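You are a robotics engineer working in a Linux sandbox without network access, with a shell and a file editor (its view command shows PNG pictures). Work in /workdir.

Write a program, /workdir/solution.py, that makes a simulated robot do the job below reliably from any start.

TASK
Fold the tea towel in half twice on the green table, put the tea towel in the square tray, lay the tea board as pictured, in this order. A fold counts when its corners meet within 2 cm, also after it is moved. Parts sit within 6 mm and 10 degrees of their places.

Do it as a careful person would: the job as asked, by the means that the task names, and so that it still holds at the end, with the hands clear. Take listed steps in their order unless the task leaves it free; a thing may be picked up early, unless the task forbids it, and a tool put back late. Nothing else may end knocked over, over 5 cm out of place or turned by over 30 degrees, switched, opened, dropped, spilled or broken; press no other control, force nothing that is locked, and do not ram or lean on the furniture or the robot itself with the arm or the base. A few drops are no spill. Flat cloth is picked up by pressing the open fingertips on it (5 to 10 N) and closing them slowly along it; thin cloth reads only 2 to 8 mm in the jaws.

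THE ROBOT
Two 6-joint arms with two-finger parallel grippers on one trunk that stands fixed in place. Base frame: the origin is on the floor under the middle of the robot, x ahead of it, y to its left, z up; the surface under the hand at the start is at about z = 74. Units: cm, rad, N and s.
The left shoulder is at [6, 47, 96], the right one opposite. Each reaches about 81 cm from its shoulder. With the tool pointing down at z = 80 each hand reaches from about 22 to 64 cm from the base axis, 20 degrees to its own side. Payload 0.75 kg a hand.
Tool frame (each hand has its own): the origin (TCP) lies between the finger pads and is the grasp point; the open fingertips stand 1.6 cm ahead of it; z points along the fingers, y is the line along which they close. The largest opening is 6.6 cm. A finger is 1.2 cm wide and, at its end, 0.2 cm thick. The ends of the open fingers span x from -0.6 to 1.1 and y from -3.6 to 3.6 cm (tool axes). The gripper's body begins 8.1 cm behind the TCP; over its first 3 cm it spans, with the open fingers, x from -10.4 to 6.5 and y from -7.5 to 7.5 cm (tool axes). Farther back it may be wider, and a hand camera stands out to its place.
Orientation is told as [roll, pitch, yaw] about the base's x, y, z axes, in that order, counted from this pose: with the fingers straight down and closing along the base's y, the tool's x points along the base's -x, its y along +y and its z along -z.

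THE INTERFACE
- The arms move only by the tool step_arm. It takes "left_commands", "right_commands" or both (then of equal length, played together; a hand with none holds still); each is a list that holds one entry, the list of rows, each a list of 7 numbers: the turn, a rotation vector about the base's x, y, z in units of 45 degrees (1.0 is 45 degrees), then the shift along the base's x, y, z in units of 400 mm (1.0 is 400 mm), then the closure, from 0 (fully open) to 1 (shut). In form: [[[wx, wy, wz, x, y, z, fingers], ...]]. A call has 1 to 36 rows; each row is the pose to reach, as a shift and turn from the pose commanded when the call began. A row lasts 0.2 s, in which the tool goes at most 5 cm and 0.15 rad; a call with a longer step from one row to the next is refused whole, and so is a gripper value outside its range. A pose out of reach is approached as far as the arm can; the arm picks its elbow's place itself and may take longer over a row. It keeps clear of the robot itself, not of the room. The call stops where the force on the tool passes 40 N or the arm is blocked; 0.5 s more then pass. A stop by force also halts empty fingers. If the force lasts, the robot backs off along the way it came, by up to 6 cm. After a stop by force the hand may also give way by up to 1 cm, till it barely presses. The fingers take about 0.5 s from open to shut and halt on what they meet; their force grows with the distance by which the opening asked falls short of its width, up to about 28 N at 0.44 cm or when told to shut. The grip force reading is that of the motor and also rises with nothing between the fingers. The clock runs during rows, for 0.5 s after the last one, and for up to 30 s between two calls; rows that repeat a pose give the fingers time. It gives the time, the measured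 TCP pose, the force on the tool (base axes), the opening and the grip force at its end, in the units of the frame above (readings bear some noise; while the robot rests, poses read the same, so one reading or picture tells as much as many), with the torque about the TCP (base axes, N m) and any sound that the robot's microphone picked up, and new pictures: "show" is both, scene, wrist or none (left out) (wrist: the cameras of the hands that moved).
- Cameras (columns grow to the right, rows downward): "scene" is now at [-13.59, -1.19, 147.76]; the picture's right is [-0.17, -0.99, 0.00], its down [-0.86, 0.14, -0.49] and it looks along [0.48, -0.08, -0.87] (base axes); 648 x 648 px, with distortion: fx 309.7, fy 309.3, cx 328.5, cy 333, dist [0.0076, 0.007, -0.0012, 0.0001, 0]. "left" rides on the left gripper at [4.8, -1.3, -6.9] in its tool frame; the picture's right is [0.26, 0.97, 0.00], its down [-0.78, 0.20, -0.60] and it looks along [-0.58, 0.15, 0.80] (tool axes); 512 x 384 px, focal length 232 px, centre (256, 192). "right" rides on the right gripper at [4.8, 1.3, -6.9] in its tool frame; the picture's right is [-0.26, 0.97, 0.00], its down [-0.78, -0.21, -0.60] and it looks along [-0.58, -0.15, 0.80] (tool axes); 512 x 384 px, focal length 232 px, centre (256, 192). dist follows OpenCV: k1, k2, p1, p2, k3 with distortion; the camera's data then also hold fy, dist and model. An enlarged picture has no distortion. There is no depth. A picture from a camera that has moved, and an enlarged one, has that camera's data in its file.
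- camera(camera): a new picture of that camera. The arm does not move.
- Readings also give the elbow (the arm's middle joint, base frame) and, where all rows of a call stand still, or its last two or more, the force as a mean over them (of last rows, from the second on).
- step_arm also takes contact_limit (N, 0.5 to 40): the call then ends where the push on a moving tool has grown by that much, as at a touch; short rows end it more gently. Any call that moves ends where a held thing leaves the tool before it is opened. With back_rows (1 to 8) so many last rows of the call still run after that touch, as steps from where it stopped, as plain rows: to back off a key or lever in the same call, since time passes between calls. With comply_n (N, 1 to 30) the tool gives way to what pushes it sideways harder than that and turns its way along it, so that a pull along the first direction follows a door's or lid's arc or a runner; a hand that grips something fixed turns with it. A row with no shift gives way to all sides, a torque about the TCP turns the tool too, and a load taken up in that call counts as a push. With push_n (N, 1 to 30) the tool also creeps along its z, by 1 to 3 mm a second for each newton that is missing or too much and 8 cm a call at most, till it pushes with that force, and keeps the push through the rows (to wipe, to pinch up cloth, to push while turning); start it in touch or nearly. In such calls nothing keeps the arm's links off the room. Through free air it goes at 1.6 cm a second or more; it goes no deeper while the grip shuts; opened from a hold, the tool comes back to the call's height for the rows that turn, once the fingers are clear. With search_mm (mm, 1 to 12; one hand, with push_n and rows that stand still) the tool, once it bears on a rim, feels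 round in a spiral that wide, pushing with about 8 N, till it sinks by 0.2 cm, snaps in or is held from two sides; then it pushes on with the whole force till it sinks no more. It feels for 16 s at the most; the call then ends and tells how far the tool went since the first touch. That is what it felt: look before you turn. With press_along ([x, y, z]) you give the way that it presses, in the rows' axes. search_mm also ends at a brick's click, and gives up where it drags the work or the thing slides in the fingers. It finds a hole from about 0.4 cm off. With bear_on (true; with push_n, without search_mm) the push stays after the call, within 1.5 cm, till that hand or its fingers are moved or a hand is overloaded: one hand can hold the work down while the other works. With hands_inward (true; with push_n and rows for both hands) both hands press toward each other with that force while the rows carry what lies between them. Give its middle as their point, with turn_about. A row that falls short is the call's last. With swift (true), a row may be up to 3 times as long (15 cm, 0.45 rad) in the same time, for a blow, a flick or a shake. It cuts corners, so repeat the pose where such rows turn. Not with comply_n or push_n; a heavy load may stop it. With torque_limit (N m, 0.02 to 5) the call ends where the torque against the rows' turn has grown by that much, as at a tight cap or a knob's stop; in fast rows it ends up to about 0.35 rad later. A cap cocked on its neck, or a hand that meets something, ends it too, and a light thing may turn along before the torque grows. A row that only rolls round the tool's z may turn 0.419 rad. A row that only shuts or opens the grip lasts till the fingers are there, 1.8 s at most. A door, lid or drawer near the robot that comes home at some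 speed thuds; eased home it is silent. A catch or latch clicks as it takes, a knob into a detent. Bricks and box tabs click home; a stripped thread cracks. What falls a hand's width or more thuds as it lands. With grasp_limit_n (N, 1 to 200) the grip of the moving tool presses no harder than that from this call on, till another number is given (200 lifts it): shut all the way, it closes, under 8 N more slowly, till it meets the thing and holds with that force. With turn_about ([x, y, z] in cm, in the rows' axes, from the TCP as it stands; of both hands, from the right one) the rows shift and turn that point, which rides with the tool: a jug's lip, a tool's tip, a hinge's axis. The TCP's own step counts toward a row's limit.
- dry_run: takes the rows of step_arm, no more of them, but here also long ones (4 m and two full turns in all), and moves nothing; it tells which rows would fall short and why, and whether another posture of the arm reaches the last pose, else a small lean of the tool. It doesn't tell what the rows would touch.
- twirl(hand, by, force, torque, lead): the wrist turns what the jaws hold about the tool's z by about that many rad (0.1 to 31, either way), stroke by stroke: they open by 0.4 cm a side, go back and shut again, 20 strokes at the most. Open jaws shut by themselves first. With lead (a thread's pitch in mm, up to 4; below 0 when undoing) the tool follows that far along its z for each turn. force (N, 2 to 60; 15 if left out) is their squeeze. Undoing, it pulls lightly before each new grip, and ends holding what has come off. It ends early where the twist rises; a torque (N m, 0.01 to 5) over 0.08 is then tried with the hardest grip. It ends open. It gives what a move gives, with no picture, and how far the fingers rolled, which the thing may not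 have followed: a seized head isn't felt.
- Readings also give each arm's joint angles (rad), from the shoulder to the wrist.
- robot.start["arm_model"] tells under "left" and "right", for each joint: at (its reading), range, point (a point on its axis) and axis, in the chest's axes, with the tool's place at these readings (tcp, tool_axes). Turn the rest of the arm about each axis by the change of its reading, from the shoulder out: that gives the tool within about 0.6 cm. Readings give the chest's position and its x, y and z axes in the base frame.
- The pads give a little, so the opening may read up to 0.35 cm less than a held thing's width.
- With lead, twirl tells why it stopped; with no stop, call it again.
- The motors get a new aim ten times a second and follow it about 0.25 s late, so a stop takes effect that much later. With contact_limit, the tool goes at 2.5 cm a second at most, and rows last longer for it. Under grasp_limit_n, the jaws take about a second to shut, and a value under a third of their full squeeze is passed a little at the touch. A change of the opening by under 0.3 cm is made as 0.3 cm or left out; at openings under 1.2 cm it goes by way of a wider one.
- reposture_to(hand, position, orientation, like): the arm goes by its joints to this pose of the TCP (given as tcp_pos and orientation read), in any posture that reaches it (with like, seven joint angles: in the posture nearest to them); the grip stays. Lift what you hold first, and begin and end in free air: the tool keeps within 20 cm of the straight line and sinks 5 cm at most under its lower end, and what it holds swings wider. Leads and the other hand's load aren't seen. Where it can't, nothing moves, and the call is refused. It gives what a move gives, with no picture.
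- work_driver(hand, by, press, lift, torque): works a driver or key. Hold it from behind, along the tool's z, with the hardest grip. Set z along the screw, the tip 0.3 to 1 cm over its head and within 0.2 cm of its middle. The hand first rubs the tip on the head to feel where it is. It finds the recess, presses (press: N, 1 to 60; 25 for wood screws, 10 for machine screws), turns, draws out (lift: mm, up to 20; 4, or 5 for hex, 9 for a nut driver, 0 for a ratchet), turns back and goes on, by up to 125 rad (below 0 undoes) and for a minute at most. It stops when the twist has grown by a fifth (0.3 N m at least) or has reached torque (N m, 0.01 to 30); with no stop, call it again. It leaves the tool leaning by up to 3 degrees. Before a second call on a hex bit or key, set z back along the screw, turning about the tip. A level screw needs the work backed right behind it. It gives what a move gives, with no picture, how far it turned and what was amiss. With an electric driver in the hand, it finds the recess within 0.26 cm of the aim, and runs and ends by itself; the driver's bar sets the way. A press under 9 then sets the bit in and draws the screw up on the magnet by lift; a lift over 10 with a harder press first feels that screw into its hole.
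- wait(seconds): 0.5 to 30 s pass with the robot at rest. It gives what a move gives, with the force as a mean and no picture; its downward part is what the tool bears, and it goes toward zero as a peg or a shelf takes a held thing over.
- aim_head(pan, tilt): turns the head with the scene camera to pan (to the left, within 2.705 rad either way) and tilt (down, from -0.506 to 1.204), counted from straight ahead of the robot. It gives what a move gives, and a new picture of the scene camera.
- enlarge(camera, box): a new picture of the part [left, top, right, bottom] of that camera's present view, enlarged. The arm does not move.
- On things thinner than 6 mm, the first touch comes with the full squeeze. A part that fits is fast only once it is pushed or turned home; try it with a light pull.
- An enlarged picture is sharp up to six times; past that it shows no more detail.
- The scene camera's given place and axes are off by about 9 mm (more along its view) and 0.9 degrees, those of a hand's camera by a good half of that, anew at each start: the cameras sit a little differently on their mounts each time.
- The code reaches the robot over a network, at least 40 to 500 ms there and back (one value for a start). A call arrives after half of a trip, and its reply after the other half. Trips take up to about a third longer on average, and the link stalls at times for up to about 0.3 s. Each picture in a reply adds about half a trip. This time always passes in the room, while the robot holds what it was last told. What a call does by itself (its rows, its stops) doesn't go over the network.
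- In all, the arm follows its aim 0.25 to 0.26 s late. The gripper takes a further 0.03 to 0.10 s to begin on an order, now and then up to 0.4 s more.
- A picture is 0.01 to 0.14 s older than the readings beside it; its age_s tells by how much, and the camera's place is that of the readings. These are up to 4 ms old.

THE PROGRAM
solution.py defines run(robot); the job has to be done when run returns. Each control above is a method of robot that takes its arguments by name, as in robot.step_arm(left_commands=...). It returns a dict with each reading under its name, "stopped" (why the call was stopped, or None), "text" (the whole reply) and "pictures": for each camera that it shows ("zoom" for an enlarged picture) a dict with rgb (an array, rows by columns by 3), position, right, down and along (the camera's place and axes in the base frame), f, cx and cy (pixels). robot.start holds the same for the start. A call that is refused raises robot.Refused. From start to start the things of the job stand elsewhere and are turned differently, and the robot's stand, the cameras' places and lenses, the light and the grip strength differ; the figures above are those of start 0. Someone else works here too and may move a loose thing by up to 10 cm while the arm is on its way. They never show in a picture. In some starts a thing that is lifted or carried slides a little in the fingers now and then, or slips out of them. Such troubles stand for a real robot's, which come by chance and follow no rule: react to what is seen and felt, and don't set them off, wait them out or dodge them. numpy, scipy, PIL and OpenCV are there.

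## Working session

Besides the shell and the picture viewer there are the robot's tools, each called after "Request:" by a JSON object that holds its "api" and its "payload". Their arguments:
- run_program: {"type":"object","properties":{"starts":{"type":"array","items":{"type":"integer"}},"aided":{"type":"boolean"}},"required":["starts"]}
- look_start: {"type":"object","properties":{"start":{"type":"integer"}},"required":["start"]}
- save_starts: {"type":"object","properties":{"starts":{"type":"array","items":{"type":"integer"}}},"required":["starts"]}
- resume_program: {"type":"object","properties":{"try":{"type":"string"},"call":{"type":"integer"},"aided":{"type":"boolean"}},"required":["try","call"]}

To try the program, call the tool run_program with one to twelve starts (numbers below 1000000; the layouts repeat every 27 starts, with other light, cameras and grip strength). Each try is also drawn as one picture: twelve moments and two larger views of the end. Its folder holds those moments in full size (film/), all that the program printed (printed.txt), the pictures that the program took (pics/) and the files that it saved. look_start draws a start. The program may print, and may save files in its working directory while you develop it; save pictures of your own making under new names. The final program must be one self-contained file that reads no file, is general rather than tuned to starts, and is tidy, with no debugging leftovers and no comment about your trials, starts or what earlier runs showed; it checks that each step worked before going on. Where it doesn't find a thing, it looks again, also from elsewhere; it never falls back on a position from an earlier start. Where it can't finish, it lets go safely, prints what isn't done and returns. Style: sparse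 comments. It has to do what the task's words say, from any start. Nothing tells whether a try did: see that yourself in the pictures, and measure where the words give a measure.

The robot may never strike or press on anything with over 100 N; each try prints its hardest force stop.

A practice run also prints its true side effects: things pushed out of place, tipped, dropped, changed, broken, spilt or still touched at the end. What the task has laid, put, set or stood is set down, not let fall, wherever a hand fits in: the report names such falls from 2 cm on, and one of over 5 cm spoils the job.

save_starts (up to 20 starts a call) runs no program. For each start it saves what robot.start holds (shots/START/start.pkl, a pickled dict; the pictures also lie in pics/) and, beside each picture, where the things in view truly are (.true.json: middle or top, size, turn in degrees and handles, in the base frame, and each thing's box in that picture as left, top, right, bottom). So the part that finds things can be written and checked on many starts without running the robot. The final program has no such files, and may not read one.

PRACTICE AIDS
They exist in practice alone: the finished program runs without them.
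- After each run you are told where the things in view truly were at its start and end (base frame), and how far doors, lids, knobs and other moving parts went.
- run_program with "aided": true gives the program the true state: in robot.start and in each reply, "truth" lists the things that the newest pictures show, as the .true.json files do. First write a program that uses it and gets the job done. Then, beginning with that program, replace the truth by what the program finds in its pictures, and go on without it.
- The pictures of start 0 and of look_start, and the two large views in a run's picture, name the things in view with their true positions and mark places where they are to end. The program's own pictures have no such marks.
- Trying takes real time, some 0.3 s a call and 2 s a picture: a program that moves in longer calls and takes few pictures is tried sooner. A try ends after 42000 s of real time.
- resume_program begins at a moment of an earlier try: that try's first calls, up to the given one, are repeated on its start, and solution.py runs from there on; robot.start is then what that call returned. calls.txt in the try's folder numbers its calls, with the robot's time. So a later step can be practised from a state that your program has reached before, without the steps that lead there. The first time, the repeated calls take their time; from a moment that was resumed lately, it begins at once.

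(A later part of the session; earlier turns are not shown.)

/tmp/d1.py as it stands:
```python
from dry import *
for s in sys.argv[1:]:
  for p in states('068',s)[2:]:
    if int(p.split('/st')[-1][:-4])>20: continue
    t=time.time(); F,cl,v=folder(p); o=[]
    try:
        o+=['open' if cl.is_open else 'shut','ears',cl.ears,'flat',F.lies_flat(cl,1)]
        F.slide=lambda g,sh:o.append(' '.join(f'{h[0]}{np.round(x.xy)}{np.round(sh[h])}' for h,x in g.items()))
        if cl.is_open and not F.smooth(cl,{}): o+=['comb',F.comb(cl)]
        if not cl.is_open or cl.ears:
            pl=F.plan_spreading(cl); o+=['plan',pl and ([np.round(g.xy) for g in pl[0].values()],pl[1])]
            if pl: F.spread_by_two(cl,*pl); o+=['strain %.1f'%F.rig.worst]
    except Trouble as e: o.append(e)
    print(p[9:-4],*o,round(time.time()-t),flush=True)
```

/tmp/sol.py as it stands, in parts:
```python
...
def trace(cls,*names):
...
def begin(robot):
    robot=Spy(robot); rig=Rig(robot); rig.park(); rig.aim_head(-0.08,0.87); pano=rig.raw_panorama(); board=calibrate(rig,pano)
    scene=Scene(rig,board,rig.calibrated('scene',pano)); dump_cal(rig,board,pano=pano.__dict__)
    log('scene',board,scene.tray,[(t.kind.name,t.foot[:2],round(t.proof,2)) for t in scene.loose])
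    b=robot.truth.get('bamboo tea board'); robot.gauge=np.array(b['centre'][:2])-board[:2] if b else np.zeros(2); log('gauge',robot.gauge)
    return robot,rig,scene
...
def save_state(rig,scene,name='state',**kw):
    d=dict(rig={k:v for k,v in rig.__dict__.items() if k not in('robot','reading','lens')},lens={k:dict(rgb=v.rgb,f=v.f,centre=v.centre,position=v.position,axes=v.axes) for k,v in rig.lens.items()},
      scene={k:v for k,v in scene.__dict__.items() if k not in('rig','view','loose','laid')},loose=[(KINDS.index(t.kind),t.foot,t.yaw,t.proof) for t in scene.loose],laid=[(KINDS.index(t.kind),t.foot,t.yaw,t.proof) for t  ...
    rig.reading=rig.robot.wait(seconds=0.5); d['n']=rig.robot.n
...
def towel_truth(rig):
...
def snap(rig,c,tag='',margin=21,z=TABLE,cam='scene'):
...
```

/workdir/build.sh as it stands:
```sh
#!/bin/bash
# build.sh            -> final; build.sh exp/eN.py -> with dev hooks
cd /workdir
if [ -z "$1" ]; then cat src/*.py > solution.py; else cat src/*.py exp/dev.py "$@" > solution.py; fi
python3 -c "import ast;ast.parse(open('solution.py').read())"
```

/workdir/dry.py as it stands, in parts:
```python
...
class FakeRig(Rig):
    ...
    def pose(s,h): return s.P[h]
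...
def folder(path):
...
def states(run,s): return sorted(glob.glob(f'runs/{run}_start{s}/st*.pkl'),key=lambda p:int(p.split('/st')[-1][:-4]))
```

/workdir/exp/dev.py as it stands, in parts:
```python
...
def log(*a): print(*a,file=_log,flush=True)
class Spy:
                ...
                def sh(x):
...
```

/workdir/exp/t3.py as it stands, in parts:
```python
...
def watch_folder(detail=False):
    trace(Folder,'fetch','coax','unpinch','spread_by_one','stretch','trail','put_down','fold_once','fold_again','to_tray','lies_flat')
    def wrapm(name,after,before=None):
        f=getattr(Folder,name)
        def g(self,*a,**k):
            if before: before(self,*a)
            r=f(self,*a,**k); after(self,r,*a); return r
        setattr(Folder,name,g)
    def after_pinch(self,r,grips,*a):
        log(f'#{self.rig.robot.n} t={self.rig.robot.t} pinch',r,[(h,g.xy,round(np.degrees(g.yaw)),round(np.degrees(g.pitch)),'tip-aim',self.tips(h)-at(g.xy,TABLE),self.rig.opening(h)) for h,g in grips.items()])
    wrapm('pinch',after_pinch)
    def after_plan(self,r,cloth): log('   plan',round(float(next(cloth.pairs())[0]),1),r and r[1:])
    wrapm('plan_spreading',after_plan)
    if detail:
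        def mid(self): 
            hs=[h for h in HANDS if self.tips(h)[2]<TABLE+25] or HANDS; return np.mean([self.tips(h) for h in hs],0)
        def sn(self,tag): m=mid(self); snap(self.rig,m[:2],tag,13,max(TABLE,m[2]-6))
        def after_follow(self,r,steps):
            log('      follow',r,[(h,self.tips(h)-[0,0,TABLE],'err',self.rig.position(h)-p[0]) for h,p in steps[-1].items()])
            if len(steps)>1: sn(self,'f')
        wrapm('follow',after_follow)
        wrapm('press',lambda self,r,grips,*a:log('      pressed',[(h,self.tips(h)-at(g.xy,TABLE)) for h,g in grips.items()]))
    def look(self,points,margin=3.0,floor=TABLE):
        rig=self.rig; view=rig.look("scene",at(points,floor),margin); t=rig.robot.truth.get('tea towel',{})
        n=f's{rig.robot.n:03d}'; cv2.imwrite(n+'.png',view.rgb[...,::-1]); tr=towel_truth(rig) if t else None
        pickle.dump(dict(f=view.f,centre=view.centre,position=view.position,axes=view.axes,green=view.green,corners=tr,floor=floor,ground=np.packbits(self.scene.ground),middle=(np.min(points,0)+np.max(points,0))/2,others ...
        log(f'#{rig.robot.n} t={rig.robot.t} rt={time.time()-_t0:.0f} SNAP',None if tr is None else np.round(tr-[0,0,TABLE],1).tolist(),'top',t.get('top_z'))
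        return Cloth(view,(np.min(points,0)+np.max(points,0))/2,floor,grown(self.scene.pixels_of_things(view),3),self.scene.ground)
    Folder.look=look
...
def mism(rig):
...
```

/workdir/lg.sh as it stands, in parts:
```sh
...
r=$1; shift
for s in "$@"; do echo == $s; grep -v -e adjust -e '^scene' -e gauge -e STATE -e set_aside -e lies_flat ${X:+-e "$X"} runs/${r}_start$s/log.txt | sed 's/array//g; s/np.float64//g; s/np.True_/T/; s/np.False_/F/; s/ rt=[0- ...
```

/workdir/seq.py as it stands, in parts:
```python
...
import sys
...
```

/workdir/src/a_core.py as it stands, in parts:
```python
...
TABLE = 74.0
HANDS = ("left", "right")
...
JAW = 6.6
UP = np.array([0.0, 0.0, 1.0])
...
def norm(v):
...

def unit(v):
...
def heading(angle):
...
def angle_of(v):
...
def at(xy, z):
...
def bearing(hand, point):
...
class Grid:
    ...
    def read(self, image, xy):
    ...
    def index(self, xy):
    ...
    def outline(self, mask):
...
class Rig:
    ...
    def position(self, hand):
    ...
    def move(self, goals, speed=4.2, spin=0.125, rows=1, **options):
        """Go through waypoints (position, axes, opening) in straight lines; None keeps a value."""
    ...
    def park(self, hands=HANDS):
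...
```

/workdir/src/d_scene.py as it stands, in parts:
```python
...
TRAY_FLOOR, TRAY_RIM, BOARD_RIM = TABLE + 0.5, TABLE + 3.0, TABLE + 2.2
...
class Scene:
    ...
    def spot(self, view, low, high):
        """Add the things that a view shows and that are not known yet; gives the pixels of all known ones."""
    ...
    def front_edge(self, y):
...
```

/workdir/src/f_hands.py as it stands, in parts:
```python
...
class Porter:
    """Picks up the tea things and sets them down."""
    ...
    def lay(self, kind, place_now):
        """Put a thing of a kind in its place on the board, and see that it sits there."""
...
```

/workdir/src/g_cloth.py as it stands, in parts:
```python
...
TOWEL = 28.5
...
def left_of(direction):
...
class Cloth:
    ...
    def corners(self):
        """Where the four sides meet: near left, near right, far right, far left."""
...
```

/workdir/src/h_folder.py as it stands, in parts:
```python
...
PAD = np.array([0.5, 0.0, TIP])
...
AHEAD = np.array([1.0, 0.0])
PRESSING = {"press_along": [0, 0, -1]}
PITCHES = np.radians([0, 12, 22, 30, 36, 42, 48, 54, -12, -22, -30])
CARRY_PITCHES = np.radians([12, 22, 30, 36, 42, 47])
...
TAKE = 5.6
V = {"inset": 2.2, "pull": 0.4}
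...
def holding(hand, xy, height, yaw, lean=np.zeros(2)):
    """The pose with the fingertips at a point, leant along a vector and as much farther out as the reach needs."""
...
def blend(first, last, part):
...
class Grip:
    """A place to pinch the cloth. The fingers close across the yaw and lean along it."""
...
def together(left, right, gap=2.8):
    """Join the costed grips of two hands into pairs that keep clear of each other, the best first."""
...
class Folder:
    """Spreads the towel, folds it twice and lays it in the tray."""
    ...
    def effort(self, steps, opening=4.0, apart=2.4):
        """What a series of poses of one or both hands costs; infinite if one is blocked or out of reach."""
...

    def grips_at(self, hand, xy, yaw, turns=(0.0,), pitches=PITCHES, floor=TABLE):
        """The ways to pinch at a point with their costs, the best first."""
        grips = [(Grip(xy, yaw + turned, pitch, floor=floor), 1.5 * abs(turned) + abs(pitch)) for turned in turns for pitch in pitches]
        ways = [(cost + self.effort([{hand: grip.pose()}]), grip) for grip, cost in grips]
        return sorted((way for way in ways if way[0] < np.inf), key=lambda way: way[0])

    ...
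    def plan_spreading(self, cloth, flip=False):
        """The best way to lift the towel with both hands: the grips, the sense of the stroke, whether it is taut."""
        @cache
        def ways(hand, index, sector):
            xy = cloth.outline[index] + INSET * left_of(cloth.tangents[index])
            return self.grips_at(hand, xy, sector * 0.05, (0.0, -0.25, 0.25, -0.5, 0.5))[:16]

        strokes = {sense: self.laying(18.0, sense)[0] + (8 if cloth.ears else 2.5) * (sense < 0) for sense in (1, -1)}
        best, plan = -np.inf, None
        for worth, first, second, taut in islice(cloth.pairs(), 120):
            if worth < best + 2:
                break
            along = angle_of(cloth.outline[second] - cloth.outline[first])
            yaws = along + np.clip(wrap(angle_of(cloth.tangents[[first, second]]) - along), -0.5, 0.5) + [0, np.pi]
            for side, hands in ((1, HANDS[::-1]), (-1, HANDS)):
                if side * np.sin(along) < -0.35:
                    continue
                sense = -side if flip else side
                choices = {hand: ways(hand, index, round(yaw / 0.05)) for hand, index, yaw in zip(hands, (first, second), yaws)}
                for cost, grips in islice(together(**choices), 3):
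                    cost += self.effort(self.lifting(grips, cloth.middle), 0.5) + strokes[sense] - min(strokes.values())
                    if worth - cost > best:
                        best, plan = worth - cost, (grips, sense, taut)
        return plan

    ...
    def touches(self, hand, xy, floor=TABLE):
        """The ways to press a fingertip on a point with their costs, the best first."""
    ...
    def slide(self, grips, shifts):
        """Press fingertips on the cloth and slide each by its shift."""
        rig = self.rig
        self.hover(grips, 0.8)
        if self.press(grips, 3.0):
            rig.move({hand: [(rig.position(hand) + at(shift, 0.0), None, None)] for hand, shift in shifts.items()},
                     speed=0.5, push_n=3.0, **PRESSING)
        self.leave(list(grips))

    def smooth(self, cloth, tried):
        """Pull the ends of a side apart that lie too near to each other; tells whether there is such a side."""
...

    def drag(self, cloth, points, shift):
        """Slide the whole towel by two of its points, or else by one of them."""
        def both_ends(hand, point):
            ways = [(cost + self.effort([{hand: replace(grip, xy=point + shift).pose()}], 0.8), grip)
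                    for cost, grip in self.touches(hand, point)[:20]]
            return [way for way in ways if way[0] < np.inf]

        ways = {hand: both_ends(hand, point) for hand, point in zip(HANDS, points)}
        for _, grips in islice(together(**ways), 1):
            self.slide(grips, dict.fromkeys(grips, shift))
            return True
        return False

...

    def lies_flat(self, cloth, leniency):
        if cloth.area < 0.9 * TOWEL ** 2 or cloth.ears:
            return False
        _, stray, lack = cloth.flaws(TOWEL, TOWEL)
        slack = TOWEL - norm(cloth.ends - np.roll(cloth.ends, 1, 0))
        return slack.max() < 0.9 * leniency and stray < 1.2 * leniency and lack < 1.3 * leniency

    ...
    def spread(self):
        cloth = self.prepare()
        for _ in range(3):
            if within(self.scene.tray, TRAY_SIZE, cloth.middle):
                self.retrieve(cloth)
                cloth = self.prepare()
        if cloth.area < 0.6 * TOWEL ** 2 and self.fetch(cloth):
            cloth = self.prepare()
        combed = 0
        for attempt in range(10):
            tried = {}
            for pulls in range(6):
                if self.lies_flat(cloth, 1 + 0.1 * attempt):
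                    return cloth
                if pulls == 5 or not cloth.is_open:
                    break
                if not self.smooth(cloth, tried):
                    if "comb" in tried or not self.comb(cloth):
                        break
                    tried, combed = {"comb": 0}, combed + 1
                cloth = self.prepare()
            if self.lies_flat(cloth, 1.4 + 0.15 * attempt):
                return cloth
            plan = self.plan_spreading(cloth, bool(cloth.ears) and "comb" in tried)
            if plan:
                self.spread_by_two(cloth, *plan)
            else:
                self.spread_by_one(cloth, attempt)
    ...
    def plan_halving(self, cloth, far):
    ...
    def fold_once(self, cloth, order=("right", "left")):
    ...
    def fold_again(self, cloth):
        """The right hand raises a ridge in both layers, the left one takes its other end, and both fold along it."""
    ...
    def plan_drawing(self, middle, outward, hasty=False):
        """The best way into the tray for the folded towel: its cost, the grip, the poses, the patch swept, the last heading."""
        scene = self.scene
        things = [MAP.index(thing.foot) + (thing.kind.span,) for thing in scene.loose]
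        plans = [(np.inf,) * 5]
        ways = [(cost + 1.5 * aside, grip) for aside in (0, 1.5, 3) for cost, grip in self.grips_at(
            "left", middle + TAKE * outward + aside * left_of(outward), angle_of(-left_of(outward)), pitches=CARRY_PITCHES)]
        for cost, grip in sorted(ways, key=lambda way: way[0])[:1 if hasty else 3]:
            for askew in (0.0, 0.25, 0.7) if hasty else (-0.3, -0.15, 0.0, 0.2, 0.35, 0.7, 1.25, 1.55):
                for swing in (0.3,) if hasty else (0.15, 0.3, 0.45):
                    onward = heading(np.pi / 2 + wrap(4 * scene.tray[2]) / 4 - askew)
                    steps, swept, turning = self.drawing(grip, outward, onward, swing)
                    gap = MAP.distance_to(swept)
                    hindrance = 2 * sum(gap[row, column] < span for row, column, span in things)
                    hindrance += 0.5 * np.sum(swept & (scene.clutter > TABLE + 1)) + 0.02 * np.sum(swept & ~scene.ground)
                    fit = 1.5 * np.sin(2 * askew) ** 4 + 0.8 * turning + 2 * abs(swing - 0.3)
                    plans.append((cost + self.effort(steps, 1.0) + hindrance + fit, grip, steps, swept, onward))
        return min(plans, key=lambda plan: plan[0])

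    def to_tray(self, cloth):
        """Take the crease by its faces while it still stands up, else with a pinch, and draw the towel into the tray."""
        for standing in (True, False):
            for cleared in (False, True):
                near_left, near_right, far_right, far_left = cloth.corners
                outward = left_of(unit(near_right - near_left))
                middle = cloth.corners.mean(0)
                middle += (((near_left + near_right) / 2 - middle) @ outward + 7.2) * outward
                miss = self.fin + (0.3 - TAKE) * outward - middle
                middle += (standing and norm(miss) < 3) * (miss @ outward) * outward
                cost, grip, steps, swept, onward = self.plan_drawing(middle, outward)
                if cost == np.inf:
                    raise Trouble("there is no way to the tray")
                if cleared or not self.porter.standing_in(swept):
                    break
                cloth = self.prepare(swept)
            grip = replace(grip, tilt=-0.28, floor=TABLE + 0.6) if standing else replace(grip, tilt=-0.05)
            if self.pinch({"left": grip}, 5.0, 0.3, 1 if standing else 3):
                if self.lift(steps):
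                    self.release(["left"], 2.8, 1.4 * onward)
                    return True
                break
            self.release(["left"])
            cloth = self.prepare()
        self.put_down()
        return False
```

```bash
cd /workdir && cp /tmp/d1.py d1.py && (python3 d1.py 0 13 2 14 > /tmp/o1 2>&1 & python3 d1.py 3 24 18 9 > /tmp/o2 2>&1; wait; cat /tmp/o1 /tmp/o2 | sed 's/array//g; s/  */ /g')
```

```text
start0/st3 open ears [3] flat False l[ 33. -16.][-3. 0.] r[ 56. -17.][ 3. -0.] plan ([([35., 6.]), ([ 35., -14.])], -1) strain 0.7 2
start0/st4 open ears [3] flat False l[56. 7.][ 2. -0.] r[33. 9.][-2. 0.] plan ([([35., 6.]), ([ 34., -14.])], -1) strain 0.8 3
start0/st5 open ears [3] flat False l[ 33. -14.][-2. 0.] r[ 57. -18.][ 2. -0.] plan ([([38., 8.]), ([ 35., -12.])], -1) strain 0.8 3
start0/st6 open ears [3] flat False l[ 34. -14.][-2. 0.] r[ 58. -18.][ 2. -0.] plan ([([38., 8.]), ([ 35., -12.])], -1) strain 0.8 3
start0/st7 open ears [] flat False l[ 34. -12.][-2. 0.] r[ 58. -18.][ 2. -0.] 0
start0/st8 open ears [3] flat False l[32. 7.][0. 3.] r[ 31. -15.][-0. -3.] plan ([([55., 2.]), ([ 54., -17.])], 1) strain 1.3 1
start0/st9 open ears [] flat False l[56. 6.][ 2. -0.] r[32. 8.][-2. 0.] 0
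start0/st10 open ears [3] flat False comb False plan ([([35., 6.]), ([ 33., -14.])], -1) strain 0.8 3
start0/st11 open ears [3] flat False comb False plan ([([37., 4.]), ([ 33., -15.])], -1) strain 0.7 3
start0/st12 open ears [3] flat False comb False plan ([([40., 5.]), ([ 34., -14.])], -1) strain 0.8 3
start13/st3 open ears [0, 1, 3] flat False l[55. 8.][4. 0.] r[37. 8.][-4. -0.] plan ([([50., 8.]), ([54., -7.])], 1) strain 0.9 2
start13/st4 open ears [0, 1, 2] flat False l[57. 8.][ 3. -0.] r[35. 9.][-3. 0.] plan ([([54., 6.]), ([53., -5.])], 1) strain 0.7 2
start13/st5 shut ears [] flat False plan ([([35., 7.]), ([32., -8.])], -1) strain 0.8 1
start13/st6 open ears [1, 3] flat False l[54. 9.][ 3. -0.] r[32. 11.][-3. 0.] plan ([([54., 9.]), ([53., -8.])], 1) strain 0.9 5
start13/st7 open ears [3] flat False l[ 33. -13.][-3. 0.] r[ 55. -14.][ 3. -0.] plan ([([34., 9.]), ([ 34., -10.])], -1) strain 0.8 3
start13/st8 open ears [1, 3] flat False l[54. 10.][ 3. -0.] r[33. 12.][-3. 0.] plan ([([34., 9.]), ([ 34., -10.])], -1) strain 0.8 3
start13/st9 open ears [1, 3] flat False l[54. 9.][ 3. -0.] r[33. 12.][-3. 0.] plan ([([34., 10.]), ([ 33., -11.])], -1) strain 0.8 3
start13/st10 open ears [1, 3] flat False l[54. 9.][ 3. -0.] r[33. 12.][-3. 0.] plan ([([34., 9.]), ([ 34., -11.])], -1) strain 0.8 3
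start13/st11 open ears [0, 1] flat False l[ 33. -13.][-3. 0.] r[ 55. -16.][ 3. -0.] plan ([([34., 8.]), ([34., -7.])], -1) strain 0.8 4
start13/st12 open ears [0, 1] flat False l[ 33. -13.][-2. 0.] r[ 56. -16.][ 2. -0.] plan ([([55., 7.]), ([ 54., -12.])], 1) strain 0.9 1
start2/st3 shut ears [] flat False plan ([([54., 6.]), ([ 53., -11.])], 1) strain 0.8 1
start2/st4 shut ears [] flat False plan ([([55., 6.]), ([32., 7.])], -1) strain 0.8 2
start2/st5 shut ears [] flat False plan ([([36., 10.]), ([35., -5.])], -1) strain 0.7 1
start2/st6 shut ears [] flat False plan ([([53., 6.]), ([52., -7.])], 1) strain 0.7 2
start2/st7 shut ears [] flat False plan ([([37., 10.]), ([36., 1.])], -1) strain 0.9 1
start2/st8 shut ears [] flat False plan ([([34., 6.]), ([ 34., -10.])], -1) strain 0.7 3
start2/st9 shut ears [] flat False plan ([([33., 7.]), ([33., -7.])], -1) strain 0.7 2
start2/st10 open ears [1] flat False l[56. 11.][-0. 6.] r[56. -6.][ 0. -6.] plan ([([55., 9.]), ([36., 9.])], -1) strain 1.1 3
start2/st11 shut ears [] flat False plan ([([57., 3.]), ([36., 8.])], -1) strain 0.8 2
start2/st12 shut ears [] flat False plan ([([55., 5.]), ([33., 6.])], -1) strain 0.9 3
start14/st3 open ears [] flat False l[57. 13.][ 4. -1.] r[37. 16.][-4. 1.] 0
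start14/st4 open ears [1] flat False l[57. 13.][ 4. -1.] r[37. 17.][-4. 1.] plan ([([38., 14.]), ([34., -5.])], -1) strain 0.7 3
start14/st5 open ears [1] flat False l[57. 12.][ 4. -1.] r[37. 17.][-4. 1.] plan ([([55., 2.]), ([ 55., -10.])], 1) strain 0.4 2
start14/st6 open ears [1] flat False l[57. 12.][ 4. -1.] r[37. 17.][-4. 1.] plan ([([55., 3.]), ([ 55., -11.])], 1) strain 0.4 2
start14/st7 open ears [1] flat False l[57. 12.][ 4. -1.] r[37. 17.][-4. 1.] plan ([([55., 3.]), ([ 55., -10.])], 1) strain 0.5 2
start14/st8 open ears [] flat False l[56. 12.][4. 0.] r[32. 12.][-4. -0.] 0
start14/st9 open ears [] flat False l[56. 12.][ 2. -0.] r[31. 13.][-2. 0.] 0
start3/st3 open ears [] flat False l[ 35. -10.][-3. 0.] r[ 57. -11.][ 3. -0.] 0
start3/st4 open ears [] flat False l[ 34. -10.][-2. 0.] r[ 57. -12.][ 2. -0.] 0
start3/st5 open ears [] flat False l[ 34. -10.][-2. 0.] r[ 58. -12.][ 2. -0.] 0
start3/st6 open ears [] flat False l[ 35. -11.][-2. 0.] r[ 58. -12.][ 2. -0.] 0
start3/st7 open ears [] flat False l[ 35. -11.][-2. 0.] r[ 59. -12.][ 2. -0.] 0
start3/st8 open ears [1] flat False l[ 33. -14.][-2. 0.] r[ 55. -16.][ 2. -0.] plan ([([54., 6.]), ([ 54., -14.])], 1) strain 0.8 1
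start3/st9 open ears [1] flat False l[52. 8.][2. 0.] r[29. 3.][-2. -0.] plan ([([51., 5.]), ([ 56., -15.])], 1) strain 0.8 1
start3/st10 open ears [1] flat False l[27. -1.][-1. 2.] r[ 36. -22.][ 1. -2.] plan ([([50., 3.]), ([ 56., -15.])], 1) strain 0.7 1
start3/st11 open ears [1] flat False l[49. 6.][1. 1.] r[27. -5.][-1. -1.] plan ([([48., 2.]), ([ 57., -15.])], 1) strain 0.7 1
start3/st12 open ears [1] flat False comb False plan ([([48., 3.]), ([ 55., -15.])], 1) strain 0.8 1
start24/st3 shut ears [] flat False plan ([([ 36., -11.]), ([ 39., -19.])], -1) strain 0.9 2
start24/st4 shut ears [] flat False plan ([([38., -3.]), ([ 36., -12.])], -1) strain 1.0 2
start24/st5 shut ears [] flat False plan ([([ 33., -13.]), ([ 48., -14.])], 1) strain 1.5 1
start24/st6 shut ears [] flat False plan ([([ 30., -10.]), ([ 32., -19.])], -1) strain 0.9 3
start24/st7 open ears [2] flat False l[35. -5.][1. 4.] r[ 30. -25.][-1. -4.] plan ([([ 49., -10.]), ([ 54., -24.])], 1) strain 1.7 3
start24/st8 open ears [2] flat False l[36. -2.][-2. 1.] r[ 59. -11.][ 2. -1.] plan ([([37., -5.]), ([ 32., -24.])], -1) strain 0.9 1
start24/st9 open ears [2] flat False l[36. -1.][0. 2.] r[ 32. -25.][-0. -2.] plan ([([38., -3.]), ([ 35., -23.])], -1) strain 0.9 2
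start24/st10 open ears [2] flat False r[ 55. -25.][-1. -4.] plan ([([38., -2.]), ([ 34., -23.])], -1) strain 0.9 2
start24/st11 open ears [2] flat False comb False plan ([([38., -3.]), ([ 35., -23.])], -1) strain 0.9 2
start24/st12 shut ears [] flat False plan ([([33., -7.]), ([ 35., -25.])], -1) strain 0.9 1
start18/st3 open ears [] flat False l[32. -1.][-2. 0.] r[57. -3.][ 2. -0.] 0
start18/st4 open ears [] flat False r[ 54. -27.][ 6. -0.] 0
start18/st5 open ears [] flat False l[33. -3.][-2. -0.] r[57. -3.][2. 0.] 0
start18/st6 open ears [] flat False r[ 58. -26.][5. 0.] 0
start18/st7 open ears [] flat False l[33. -5.][-2. -0.] r[57. -2.][2. 0.] 0
start18/st8 open ears [] flat False l[31. -2.][-0. 2.] r[ 31. -25.][ 0. -2.] 0
start18/st9 open ears [] flat False l[30. -1.][0. 2.] r[ 30. -26.][-0. -2.] 0
start18/st10 open ears [] flat True l[33. 0.][0. 2.] r[ 31. -24.][-0. -2.] 0
start9/st3 shut ears [] flat False plan ([([37., 6.]), ([ 37., -13.])], -1) strain 0.8 1
start9/st4 open ears [] flat False l[56. 7.][ 4. -0.] r[34. 8.][-4. 0.] 0
start9/st5 open ears [] flat False l[56. 7.][ 4. -0.] r[34. 7.][-4. 0.] 0
start9/st6 open ears [] flat False l[56. 7.][ 4. -0.] r[34. 9.][-4. 0.] 0
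start9/st7 open ears [] flat False l[56. 8.][ 4. -0.] r[34. 8.][-4. 0.] 0
start9/st8 open ears [] flat False l[60. 8.][ 4. -0.] r[38. 11.][-4. 0.] 0
start9/st9 open ears [3] flat False l[55. 8.][ 3. -0.] r[34. 11.][-3. 0.] plan ([([36., 8.]), ([ 35., -12.])], -1) strain 0.8 3
start9/st10 open ears [] flat False l[58. 8.][ 3. -0.] r[35. 10.][-3. 0.] 0
start9/st11 open ears [] flat False l[58. 9.][ 3. -0.] r[35. 10.][-3. 0.] 0
start9/st12 open ears [] flat True comb False 0
```

```bash
cd /workdir && cat > ed.py <<'E'
class Ed:
    def __init__(s,p): s.p=p; s.s=open(p).read()
    def rep(s,a,b):
        assert s.s.count(a)==1,(s.s.count(a),a); s.s=s.s.replace(a,b)
    def block(s,start,end,new):
        i=s.s.index(start); j=s.s.index(end,i) if end else len(s.s); s.s=s.s[:i]+new+s.s[j:]
    def save(s): open(s.p,'w').write(s.s)
E
python3 - <<'E'
from ed import Ed
e=Ed('src/h_folder.py')
e.rep('''        """Press fingertips on the cloth and slide each by its shift."""''','''        """Press fingertips on the cloth and slide each through its shifts."""''')
e.rep('''            rig.move({hand: [(rig.position(hand) + at(shift, 0.0), None, None)] for hand, shift in shifts.items()},
                     speed=0.5, push_n=3.0, **PRESSING)''','''            ways = {hand: rig.position(hand) + at(np.atleast_2d(shifts[hand]), 0.0) for hand in grips}
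            speed = np.clip(norm(np.atleast_2d(shifts[hand])[-1]) / 10, 0.5, 1.2)
            rig.move({hand: [(point, None, None) for point in way] for hand, way in ways.items()},
                     speed=speed, push_n=3.0, **PRESSING)'''.replace("norm(np.atleast_2d(shifts[hand])[-1])","max(np.abs(shift).max() for shift in shifts.values())"))
e.block('    def drag(self','    def lies_flat','''    def drag(self, points, shifts):
        """Slide the whole towel by a point for each hand; tells whether the hands reach that."""
        def reachable(hand, point, way):
            ways = [(cost + self.effort([{hand: replace(grip, xy=point + shift).pose()} for shift in way], 0.8), grip)
                    for cost, grip in self.touches(hand, point)[:25]]
            return [way for way in ways if way[0] < np.inf]

        for _, grips in islice(together(*map(reachable, HANDS, points, shifts)), 1):
            self.slide(grips, dict(zip(HANDS, shifts)))
            return True
        return False

    def swivel(self, cloth, sense):
        """Give the towel a quarter turn on the spot."""
        arms = 0.72 * (cloth.corners[[3, 1] if sense > 0 else [0, 2]] - cloth.middle)
        angles = angle_of(arms)[:, None] + sense * np.linspace(0, np.pi / 2, 6)[1:]
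        return self.drag(cloth.middle + arms, norm(arms)[:, None, None] * heading(angles) - arms[:, None])

    def comb(self, cloth):
        """Slide a hem out over the table's edge and back: the edge turns out a corner that is tucked under."""
        if not cloth.ears or min(cloth.ears) > 1 and not self.swivel(cloth, 1 if 3 in cloth.ears else -1):
            return False
        if min(cloth.ears) > 1:
            cloth = self.prepare()
        near, far = cloth.corners[:2], cloth.corners[:1:-1]
        way = min(max(x + 3.8 - self.scene.front_edge(y) for x, y in near[[k for k in cloth.ears if k < 2] or [0, 1]]), 16)
        sides = [blend(near, near[::-1], 0.15), blend(far, far[::-1], 0.15)]
        if any(self.drag(blend(*sides, part), [[-way * AHEAD]] * 2) for part in (0.25, 0.35, 0.45)):
            cloth = self.prepare()
            far = cloth.outline[[np.argmax(cloth.outline @ [1, side]) for side in (1, -1)]]
            self.drag(far + 5 * unit(cloth.middle - far), [[(self.place[0] + 9.7 - far[:, 0].mean() + 3.5) * AHEAD]] * 2)
        return True

''')
e.rep("if cloth.area < 0.9 * TOWEL ** 2 or cloth.ears:","if cloth.area < 0.9 * TOWEL ** 2 or cloth.ears and leniency < 2:")
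e.rep("        combed = 0\n","")
e.rep('''tried, combed = {"comb": 0}, combed + 1''','''tried = {"comb": 0}''')
e.rep("(8 if cloth.ears else 2.5) * (sense < 0)","2.5 * (sense < 0)")
e.save()
E
cat > exp/e14.py <<'E'
import os
def rel(rig,out=-AHEAD,order=None):
    c=towel_truth(rig); d=c[:,:2]-c[:,:2].mean(0)
    return ' '.join(f'{n}({d[k]@out:.1f},{d[k]@left_of(out):.1f},z{c[k,2]-TABLE:.1f})' for n,k in zip('TABU',order))+' top %.1f'%(rig.robot.truth['tea towel']['top_z']-TABLE)
def layers(c0,far):
    d=c0[:,:2]-c0[:,:2].mean(0); s=1 if far=='right' else -1
    return [int(np.argmax(d@(s*np.array(w)))) for w in ([1,1],[-1,1],[-1,-1],[1,-1])]
def strip_rel(rig,o):
    c=towel_truth(rig); return f'near T-A {np.round(c[o[0]]-c[o[1]],1)} far U-B {np.round(c[o[3]]-c[o[2]],1)} top %.1f'%(rig.robot.truth['tea towel']['top_z']-TABLE)
def wrist_snap(F,xy,floor,tag):
    rig=F.rig; p=holding('left',xy,floor-TABLE+10,bearing('left',xy))
    rig.move({'left':[(p[0]+5*UP,p[1],JAW),(*p,None)]}); snap(rig,xy,tag,7,floor,'left'); rig.park()
def say2(*a): print(*a); log('>>>',*a)
class Enough(Exception): pass
def instrument(robot,rig,scene,F,limit):
    prep=F.prepare; S=dict(k=0)
    def prepare(area=False):
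        cl=prep(area); S['k']+=1; save_state(rig,scene,f"st{robot.n+1:03d}",place=F.place,fin=F.fin)
        try: log('   area %.2f'%(cl.area/TOWEL**2),'ears',cl.ears)
        except Exception as e: log('   ',e)
        return cl
    F.prepare=prepare
    def hook(name,f):
        g=getattr(F,name); setattr(F,name,lambda *a,**k:f(g,*a,**k))
    def drawing(g,m,o,hasty=False):
        r=g(m,o,hasty)
        if not hasty: S['on']=r[4]; log('   drawing',r[0],r[1],r[4])
        return r
    hook('plan_drawing',drawing)
    def halving(g,c,far): r=g(c,far); S['far']=far; log('   halving',far,r[0],r[3] and [(h,p+a@PAD,a[:,2]) for h,(p,a) in r[3][-1].items()]); return r
    hook('plan_halving',halving)
    def slide(g,gr,s): log('   slide',[(h,x.xy,round(x.pitch,2),np.atleast_2d(s[h])[-1]) for h,x in gr.items()]); return g(gr,s)
    hook('slide',slide)
    def passes(g,*a):
        if robot.t>limit: raise Enough()
        return g(*a)
    hook('plan_spreading',passes)
    return S
def cycle(robot,rig,scene,F,S,cl=None):
    if cl is None: k=S['k']; cl=F.spread(); say2('flat after',S['k']-k-1,'t',robot.t,mism(rig))
    c0=towel_truth(rig)
    if not F.fold_once(cl): return say2('fold1 failed')
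    o=S['o']=layers(c0,S['far']); log('LAYERS',o); cl=F.prepare(); say2('fold1',S['far'],strip_rel(rig,o))
    if mism(rig)[1]>2.1: return
    second(robot,rig,scene,F,S,cl)
def second(robot,rig,scene,F,S,cl):
    o=S['o']
    if not F.fold_again(cl): return say2('fold2 failed')
    cl=F.prepare(); say2('fold2',list(V.values()),mism(rig)[-1],rel(rig,-AHEAD,o))
    if mism(rig)[-1]>3.6: return
    if not F.to_tray(cl): return say2('tray failed')
    out=-S['on']; F.prepare(); say2('tray',mism(rig)[-1],rel(rig,out,o))
    c=towel_truth(rig); wrist_snap(F,(c[:,:2].mean(0)+scene.tray[:2])/2,TRAY_FLOOR,'w')
def start_number(): return int(os.getcwd().split('start')[-1].split('/')[0].split('_')[0]) if 'start' in os.getcwd() else 0
E
cat > exp/r14.py <<'E'
def run(robot):
    robot,rig,scene=begin(robot); watch_folder(); trace(Porter,'set_aside'); trace(Folder,'smooth','comb','swivel','retrieve')
    F=Folder(rig,scene,Porter(rig,scene)); log('zone',F.place); S=instrument(robot,rig,scene,F,620)
    try:
        for n in range(4):
            if robot.t>560: break
            V['pull']=(0.4,-0.4)[(start_number()+n)%2]
            cycle(robot,rig,scene,F,S)
    except Enough: say2('enough')
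    except Trouble as e: say2('trouble',e)
    except Exception: log(traceback.format_exc()); print('crash')
E
sed -i "s/'fetch','coax','unpinch'/'fetch','unpinch'/; s/def after_plan(self,r,cloth):/def after_plan(self,r,cloth,*a):/" exp/t3.py
./build.sh
cat > d2.py <<'E'
from dry import *
F,cl,v=folder('runs/068_start0/st10.pkl'); F.slide=lambda g,sh:print(' '.join(f'{h[0]}{np.round(x.xy)}{x.pitch:.2f}{np.round(sh[h][-1])}' for h,x in g.items())); print(F.edge,F.comb(cl))
F,cl,v=folder('runs/068_start3/st8.pkl'); F.slide=lambda g,sh:print(' '.join(f'{h[0]}{np.round(x.xy)}{x.pitch:.2f}{np.round(sh[h][-1])}' for h,x in g.items())); print(F.edge,F.comb(cl))
F,cl,v=folder('runs/068_start3/st8.pkl'); print(F.comb(cl),F.rig.worst, F.smooth(cl,{}))
for s in (14,18,4,7,9,21):
    P=states('068',s); k=[i for i,p in enumerate(P) if 'st21' in p][0]
    t=time.time(); F,cl,v=folder(P[k-1]); c,g,l,lay=F.plan_halving(cl,'right'); print(s,round(c,1),[(np.round(p+a@PAD),np.round(a[:,2],2)) for p,a in lay[-1].values()],F.fold_once(cl),F.rig.worst,round(time.time()-t))
    F,cl,v=folder(P[k]); print('   ',F.fold_again(cl),F.rig.worst,round(time.time()-t)); fin=getattr(F,'fin',None)
    if len(P)>k+1: F,cl,v=folder(P[k+1]); F.fin=fin; print('   ',F.to_tray(cl),F.rig.worst,round(time.time()-t))
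for s in (14,4,9):
    F,cl,v=folder(states('068',s)[-1]); print(F.plan_spreading(cl))
E
python3 d2.py 2>&1 | sed 's/array//g; s/np.float64//g;s/  */ /g'
```

```text
l[55. 3.]0.38[-20. 2.] r[ 33. -14.]0.21[20. -2.]
l[38. 5.]0.38[-12. -0.] r[ 37. -14.]-0.21[-12. -0.]
l[54. 4.]0.52[0. 0.] r[ 54. -17.]0.21[0. 0.]
23.599999999999973 True
l[37. 6.]-0.21[-11. -0.] r[ 37. -13.]0.00[-11. -0.]
l[54. 7.]0.38[0. 0.] r[ 54. -14.]0.21[0. 0.]
23.199999999999974 True
True 0.3290433933776717 True
14 2.4 [(([29., -4., 75.]), ([ 0.33, 0.18, -0.93])), (([53., -4., 75.]), ([ 0. , 0.56, -0.83]))] True 1.333227459592193 2
 True 0.11553467446179877 3
 True 0.9500798951769762 4
18 7.2 [(([ 30., -18., 75.]), ([ 0.38, -0.47, -0.8 ])), (([ 55., -18., 75.]), ([ 0. , 0.2 , -0.98]))] True 1.0627574554425423 2
 True 1.023269526352049 3
4 2.9 [(([32., -2., 75.]), ([ 0.39, 0.19, -0.9 ])), (([56., -2., 75.]), ([ 0.23, 0.4 , -0.89]))] True 1.0864011659618389 2
 True 0.3901388608404614 3
 True 1.1188984140667417 4
7 3.3 [(([29., -8., 75.]), ([ 0.25, -0.05, -0.97])), (([53., -8., 75.]), ([ 0.06, 0.25, -0.97]))] True 1.1498009349840173 2
 True 0.9890300781122231 3
 True 1.4091192106625776 4
9 2.6 [(([ 32., -10., 75.]), ([ 0.5 , -0.07, -0.86])), (([ 56., -10., 75.]), ([ 0.1 , 0.27, -0.96]))] True 1.1134464709076901 2
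 True 0.8827175072189419 3
 True 1.1659577935918157 4
21 2.8 [(([32., -9., 75.]), ([ 0.49, -0.04, -0.87])), (([56., -9., 75.]), ([ 0.1 , 0.27, -0.96]))] True 1.1615812873704532 2
 True 0.8296390587958768 3
 True 1.5747733050381414 4
({'left': Grip(xy=([33.88, 3.19]), yaw=6.1000000000000005, pitch=(0.3839724354387525), tilt=0.0, floor=74.0), 'right': Grip(xy=([40.19, -5.64]), yaw=1.7000000000000002, pitch=(0.7330382858376184), tilt=0.0, floor=74.0)}, 1, np.False_)
({'left': Grip(xy=([32.54, 8.26]), yaw=6.0, pitch=(0.3839724354387525), tilt=0.0, floor=74.0), 'right': Grip(xy=([39.58, -3.58]), yaw=1.9000000000000001, pitch=(0.6283185307179586), tilt=0.0, floor=74.0)}, 1, np.False_)
({'left': Grip(xy=([43.63, 1.62]), yaw=4.55, pitch=(0.8377580409572782), tilt=0.0, floor=74.0), 'right': Grip(xy=([42.79, -7.05]), yaw=1.5, pitch=(0.6283185307179586), tilt=0.0, floor=74.0)}, 1, np.True_)
```

```bash
cd /workdir && python3 - <<'E'
from ed import Ed
e=Ed('src/h_folder.py')
e.rep("def grips_at(self, hand, xy, yaw, turns=(0.0,), pitches=PITCHES, floor=TABLE):","def grips_at(self, hand, xy, yaw, turns=(0.0,), pitches=PITCHES, tilt=0.0, floor=TABLE):")
e.rep("Grip(xy, yaw + turned, pitch, floor=floor)","Grip(xy, yaw + turned, pitch, tilt, floor)")
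e.rep("pitches=CARRY_PITCHES)]","pitches=CARRY_PITCHES, tilt=-0.28)]")
e.rep("replace(grip, tilt=-0.28, floor=TABLE + 0.6)","replace(grip, floor=TABLE + 0.6)")
e.save()
E
./build.sh; python3 d2.py 2>&1 | sed 's/array//g; s/np.float64//g;s/  */ /g' | grep '^ '; ./build.sh exp/t3.py exp/e14.py exp/r14.py; python3 -m pyflakes solution.py 2>/dev/null | head
```

```text
 True 0.11553467446179877 4
 True 0.9163246387092921 4
 True 1.023269526352049 3
 True 0.888791314642099 3
 True 0.4796889928899683 4
 True 0.9890300781122231 3
 True 0.7274868615316841 4
 True 0.5887416907980719 3
 True 0.7137134189654815 4
 True 1.0630581248912976 3
 File "/workdir/d2.py", line 9, in <module>
 if len(P)>k+1: F,cl,v=folder(P[k+1]); F.fin=fin; print(' ',F.to_tray(cl),F.rig.worst,round(time.time()-t))
 ~~~~~~~~~^^^^
 File "<string>", line 2173, in to_tray
```

```bash
cd /workdir && python3 - <<'E'
from ed import Ed
e=Ed('src/h_folder.py')
e.block("        ways = [(cost + 1.5 * aside, grip)","        for cost, grip in sorted(ways, key=lambda way: way[0])[:1 if hasty",'''        ways = [(cost + 1.5 * aside + 20 * (tilt + 0.28), grip) for aside, tilt in product((0, 1.5, 3), (-0.28, -0.1))
                for cost, grip in self.grips_at("left", middle + TAKE * outward + aside * left_of(outward),
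                                                angle_of(-left_of(outward)), pitches=CARRY_PITCHES, tilt=tilt)]
''')
e.rep("floor=TABLE + 0.6)","floor=TABLE - 2.2 * grip.tilt)")
e.save()
E
./build.sh; python3 d2.py 2>&1 | sed 's/array//g; s/np.float64//g;s/  */ /g' | grep '^ ' | tail -3; ./build.sh exp/t3.py exp/e14.py exp/r14.py
```

```text
 if len(P)>k+1: F,cl,v=folder(P[k+1]); F.fin=fin; print(' ',F.to_tray(cl),F.rig.worst,round(time.time()-t))
 ~~~~~~~~~^^^^
 File "<string>", line 2174, in to_tray
```

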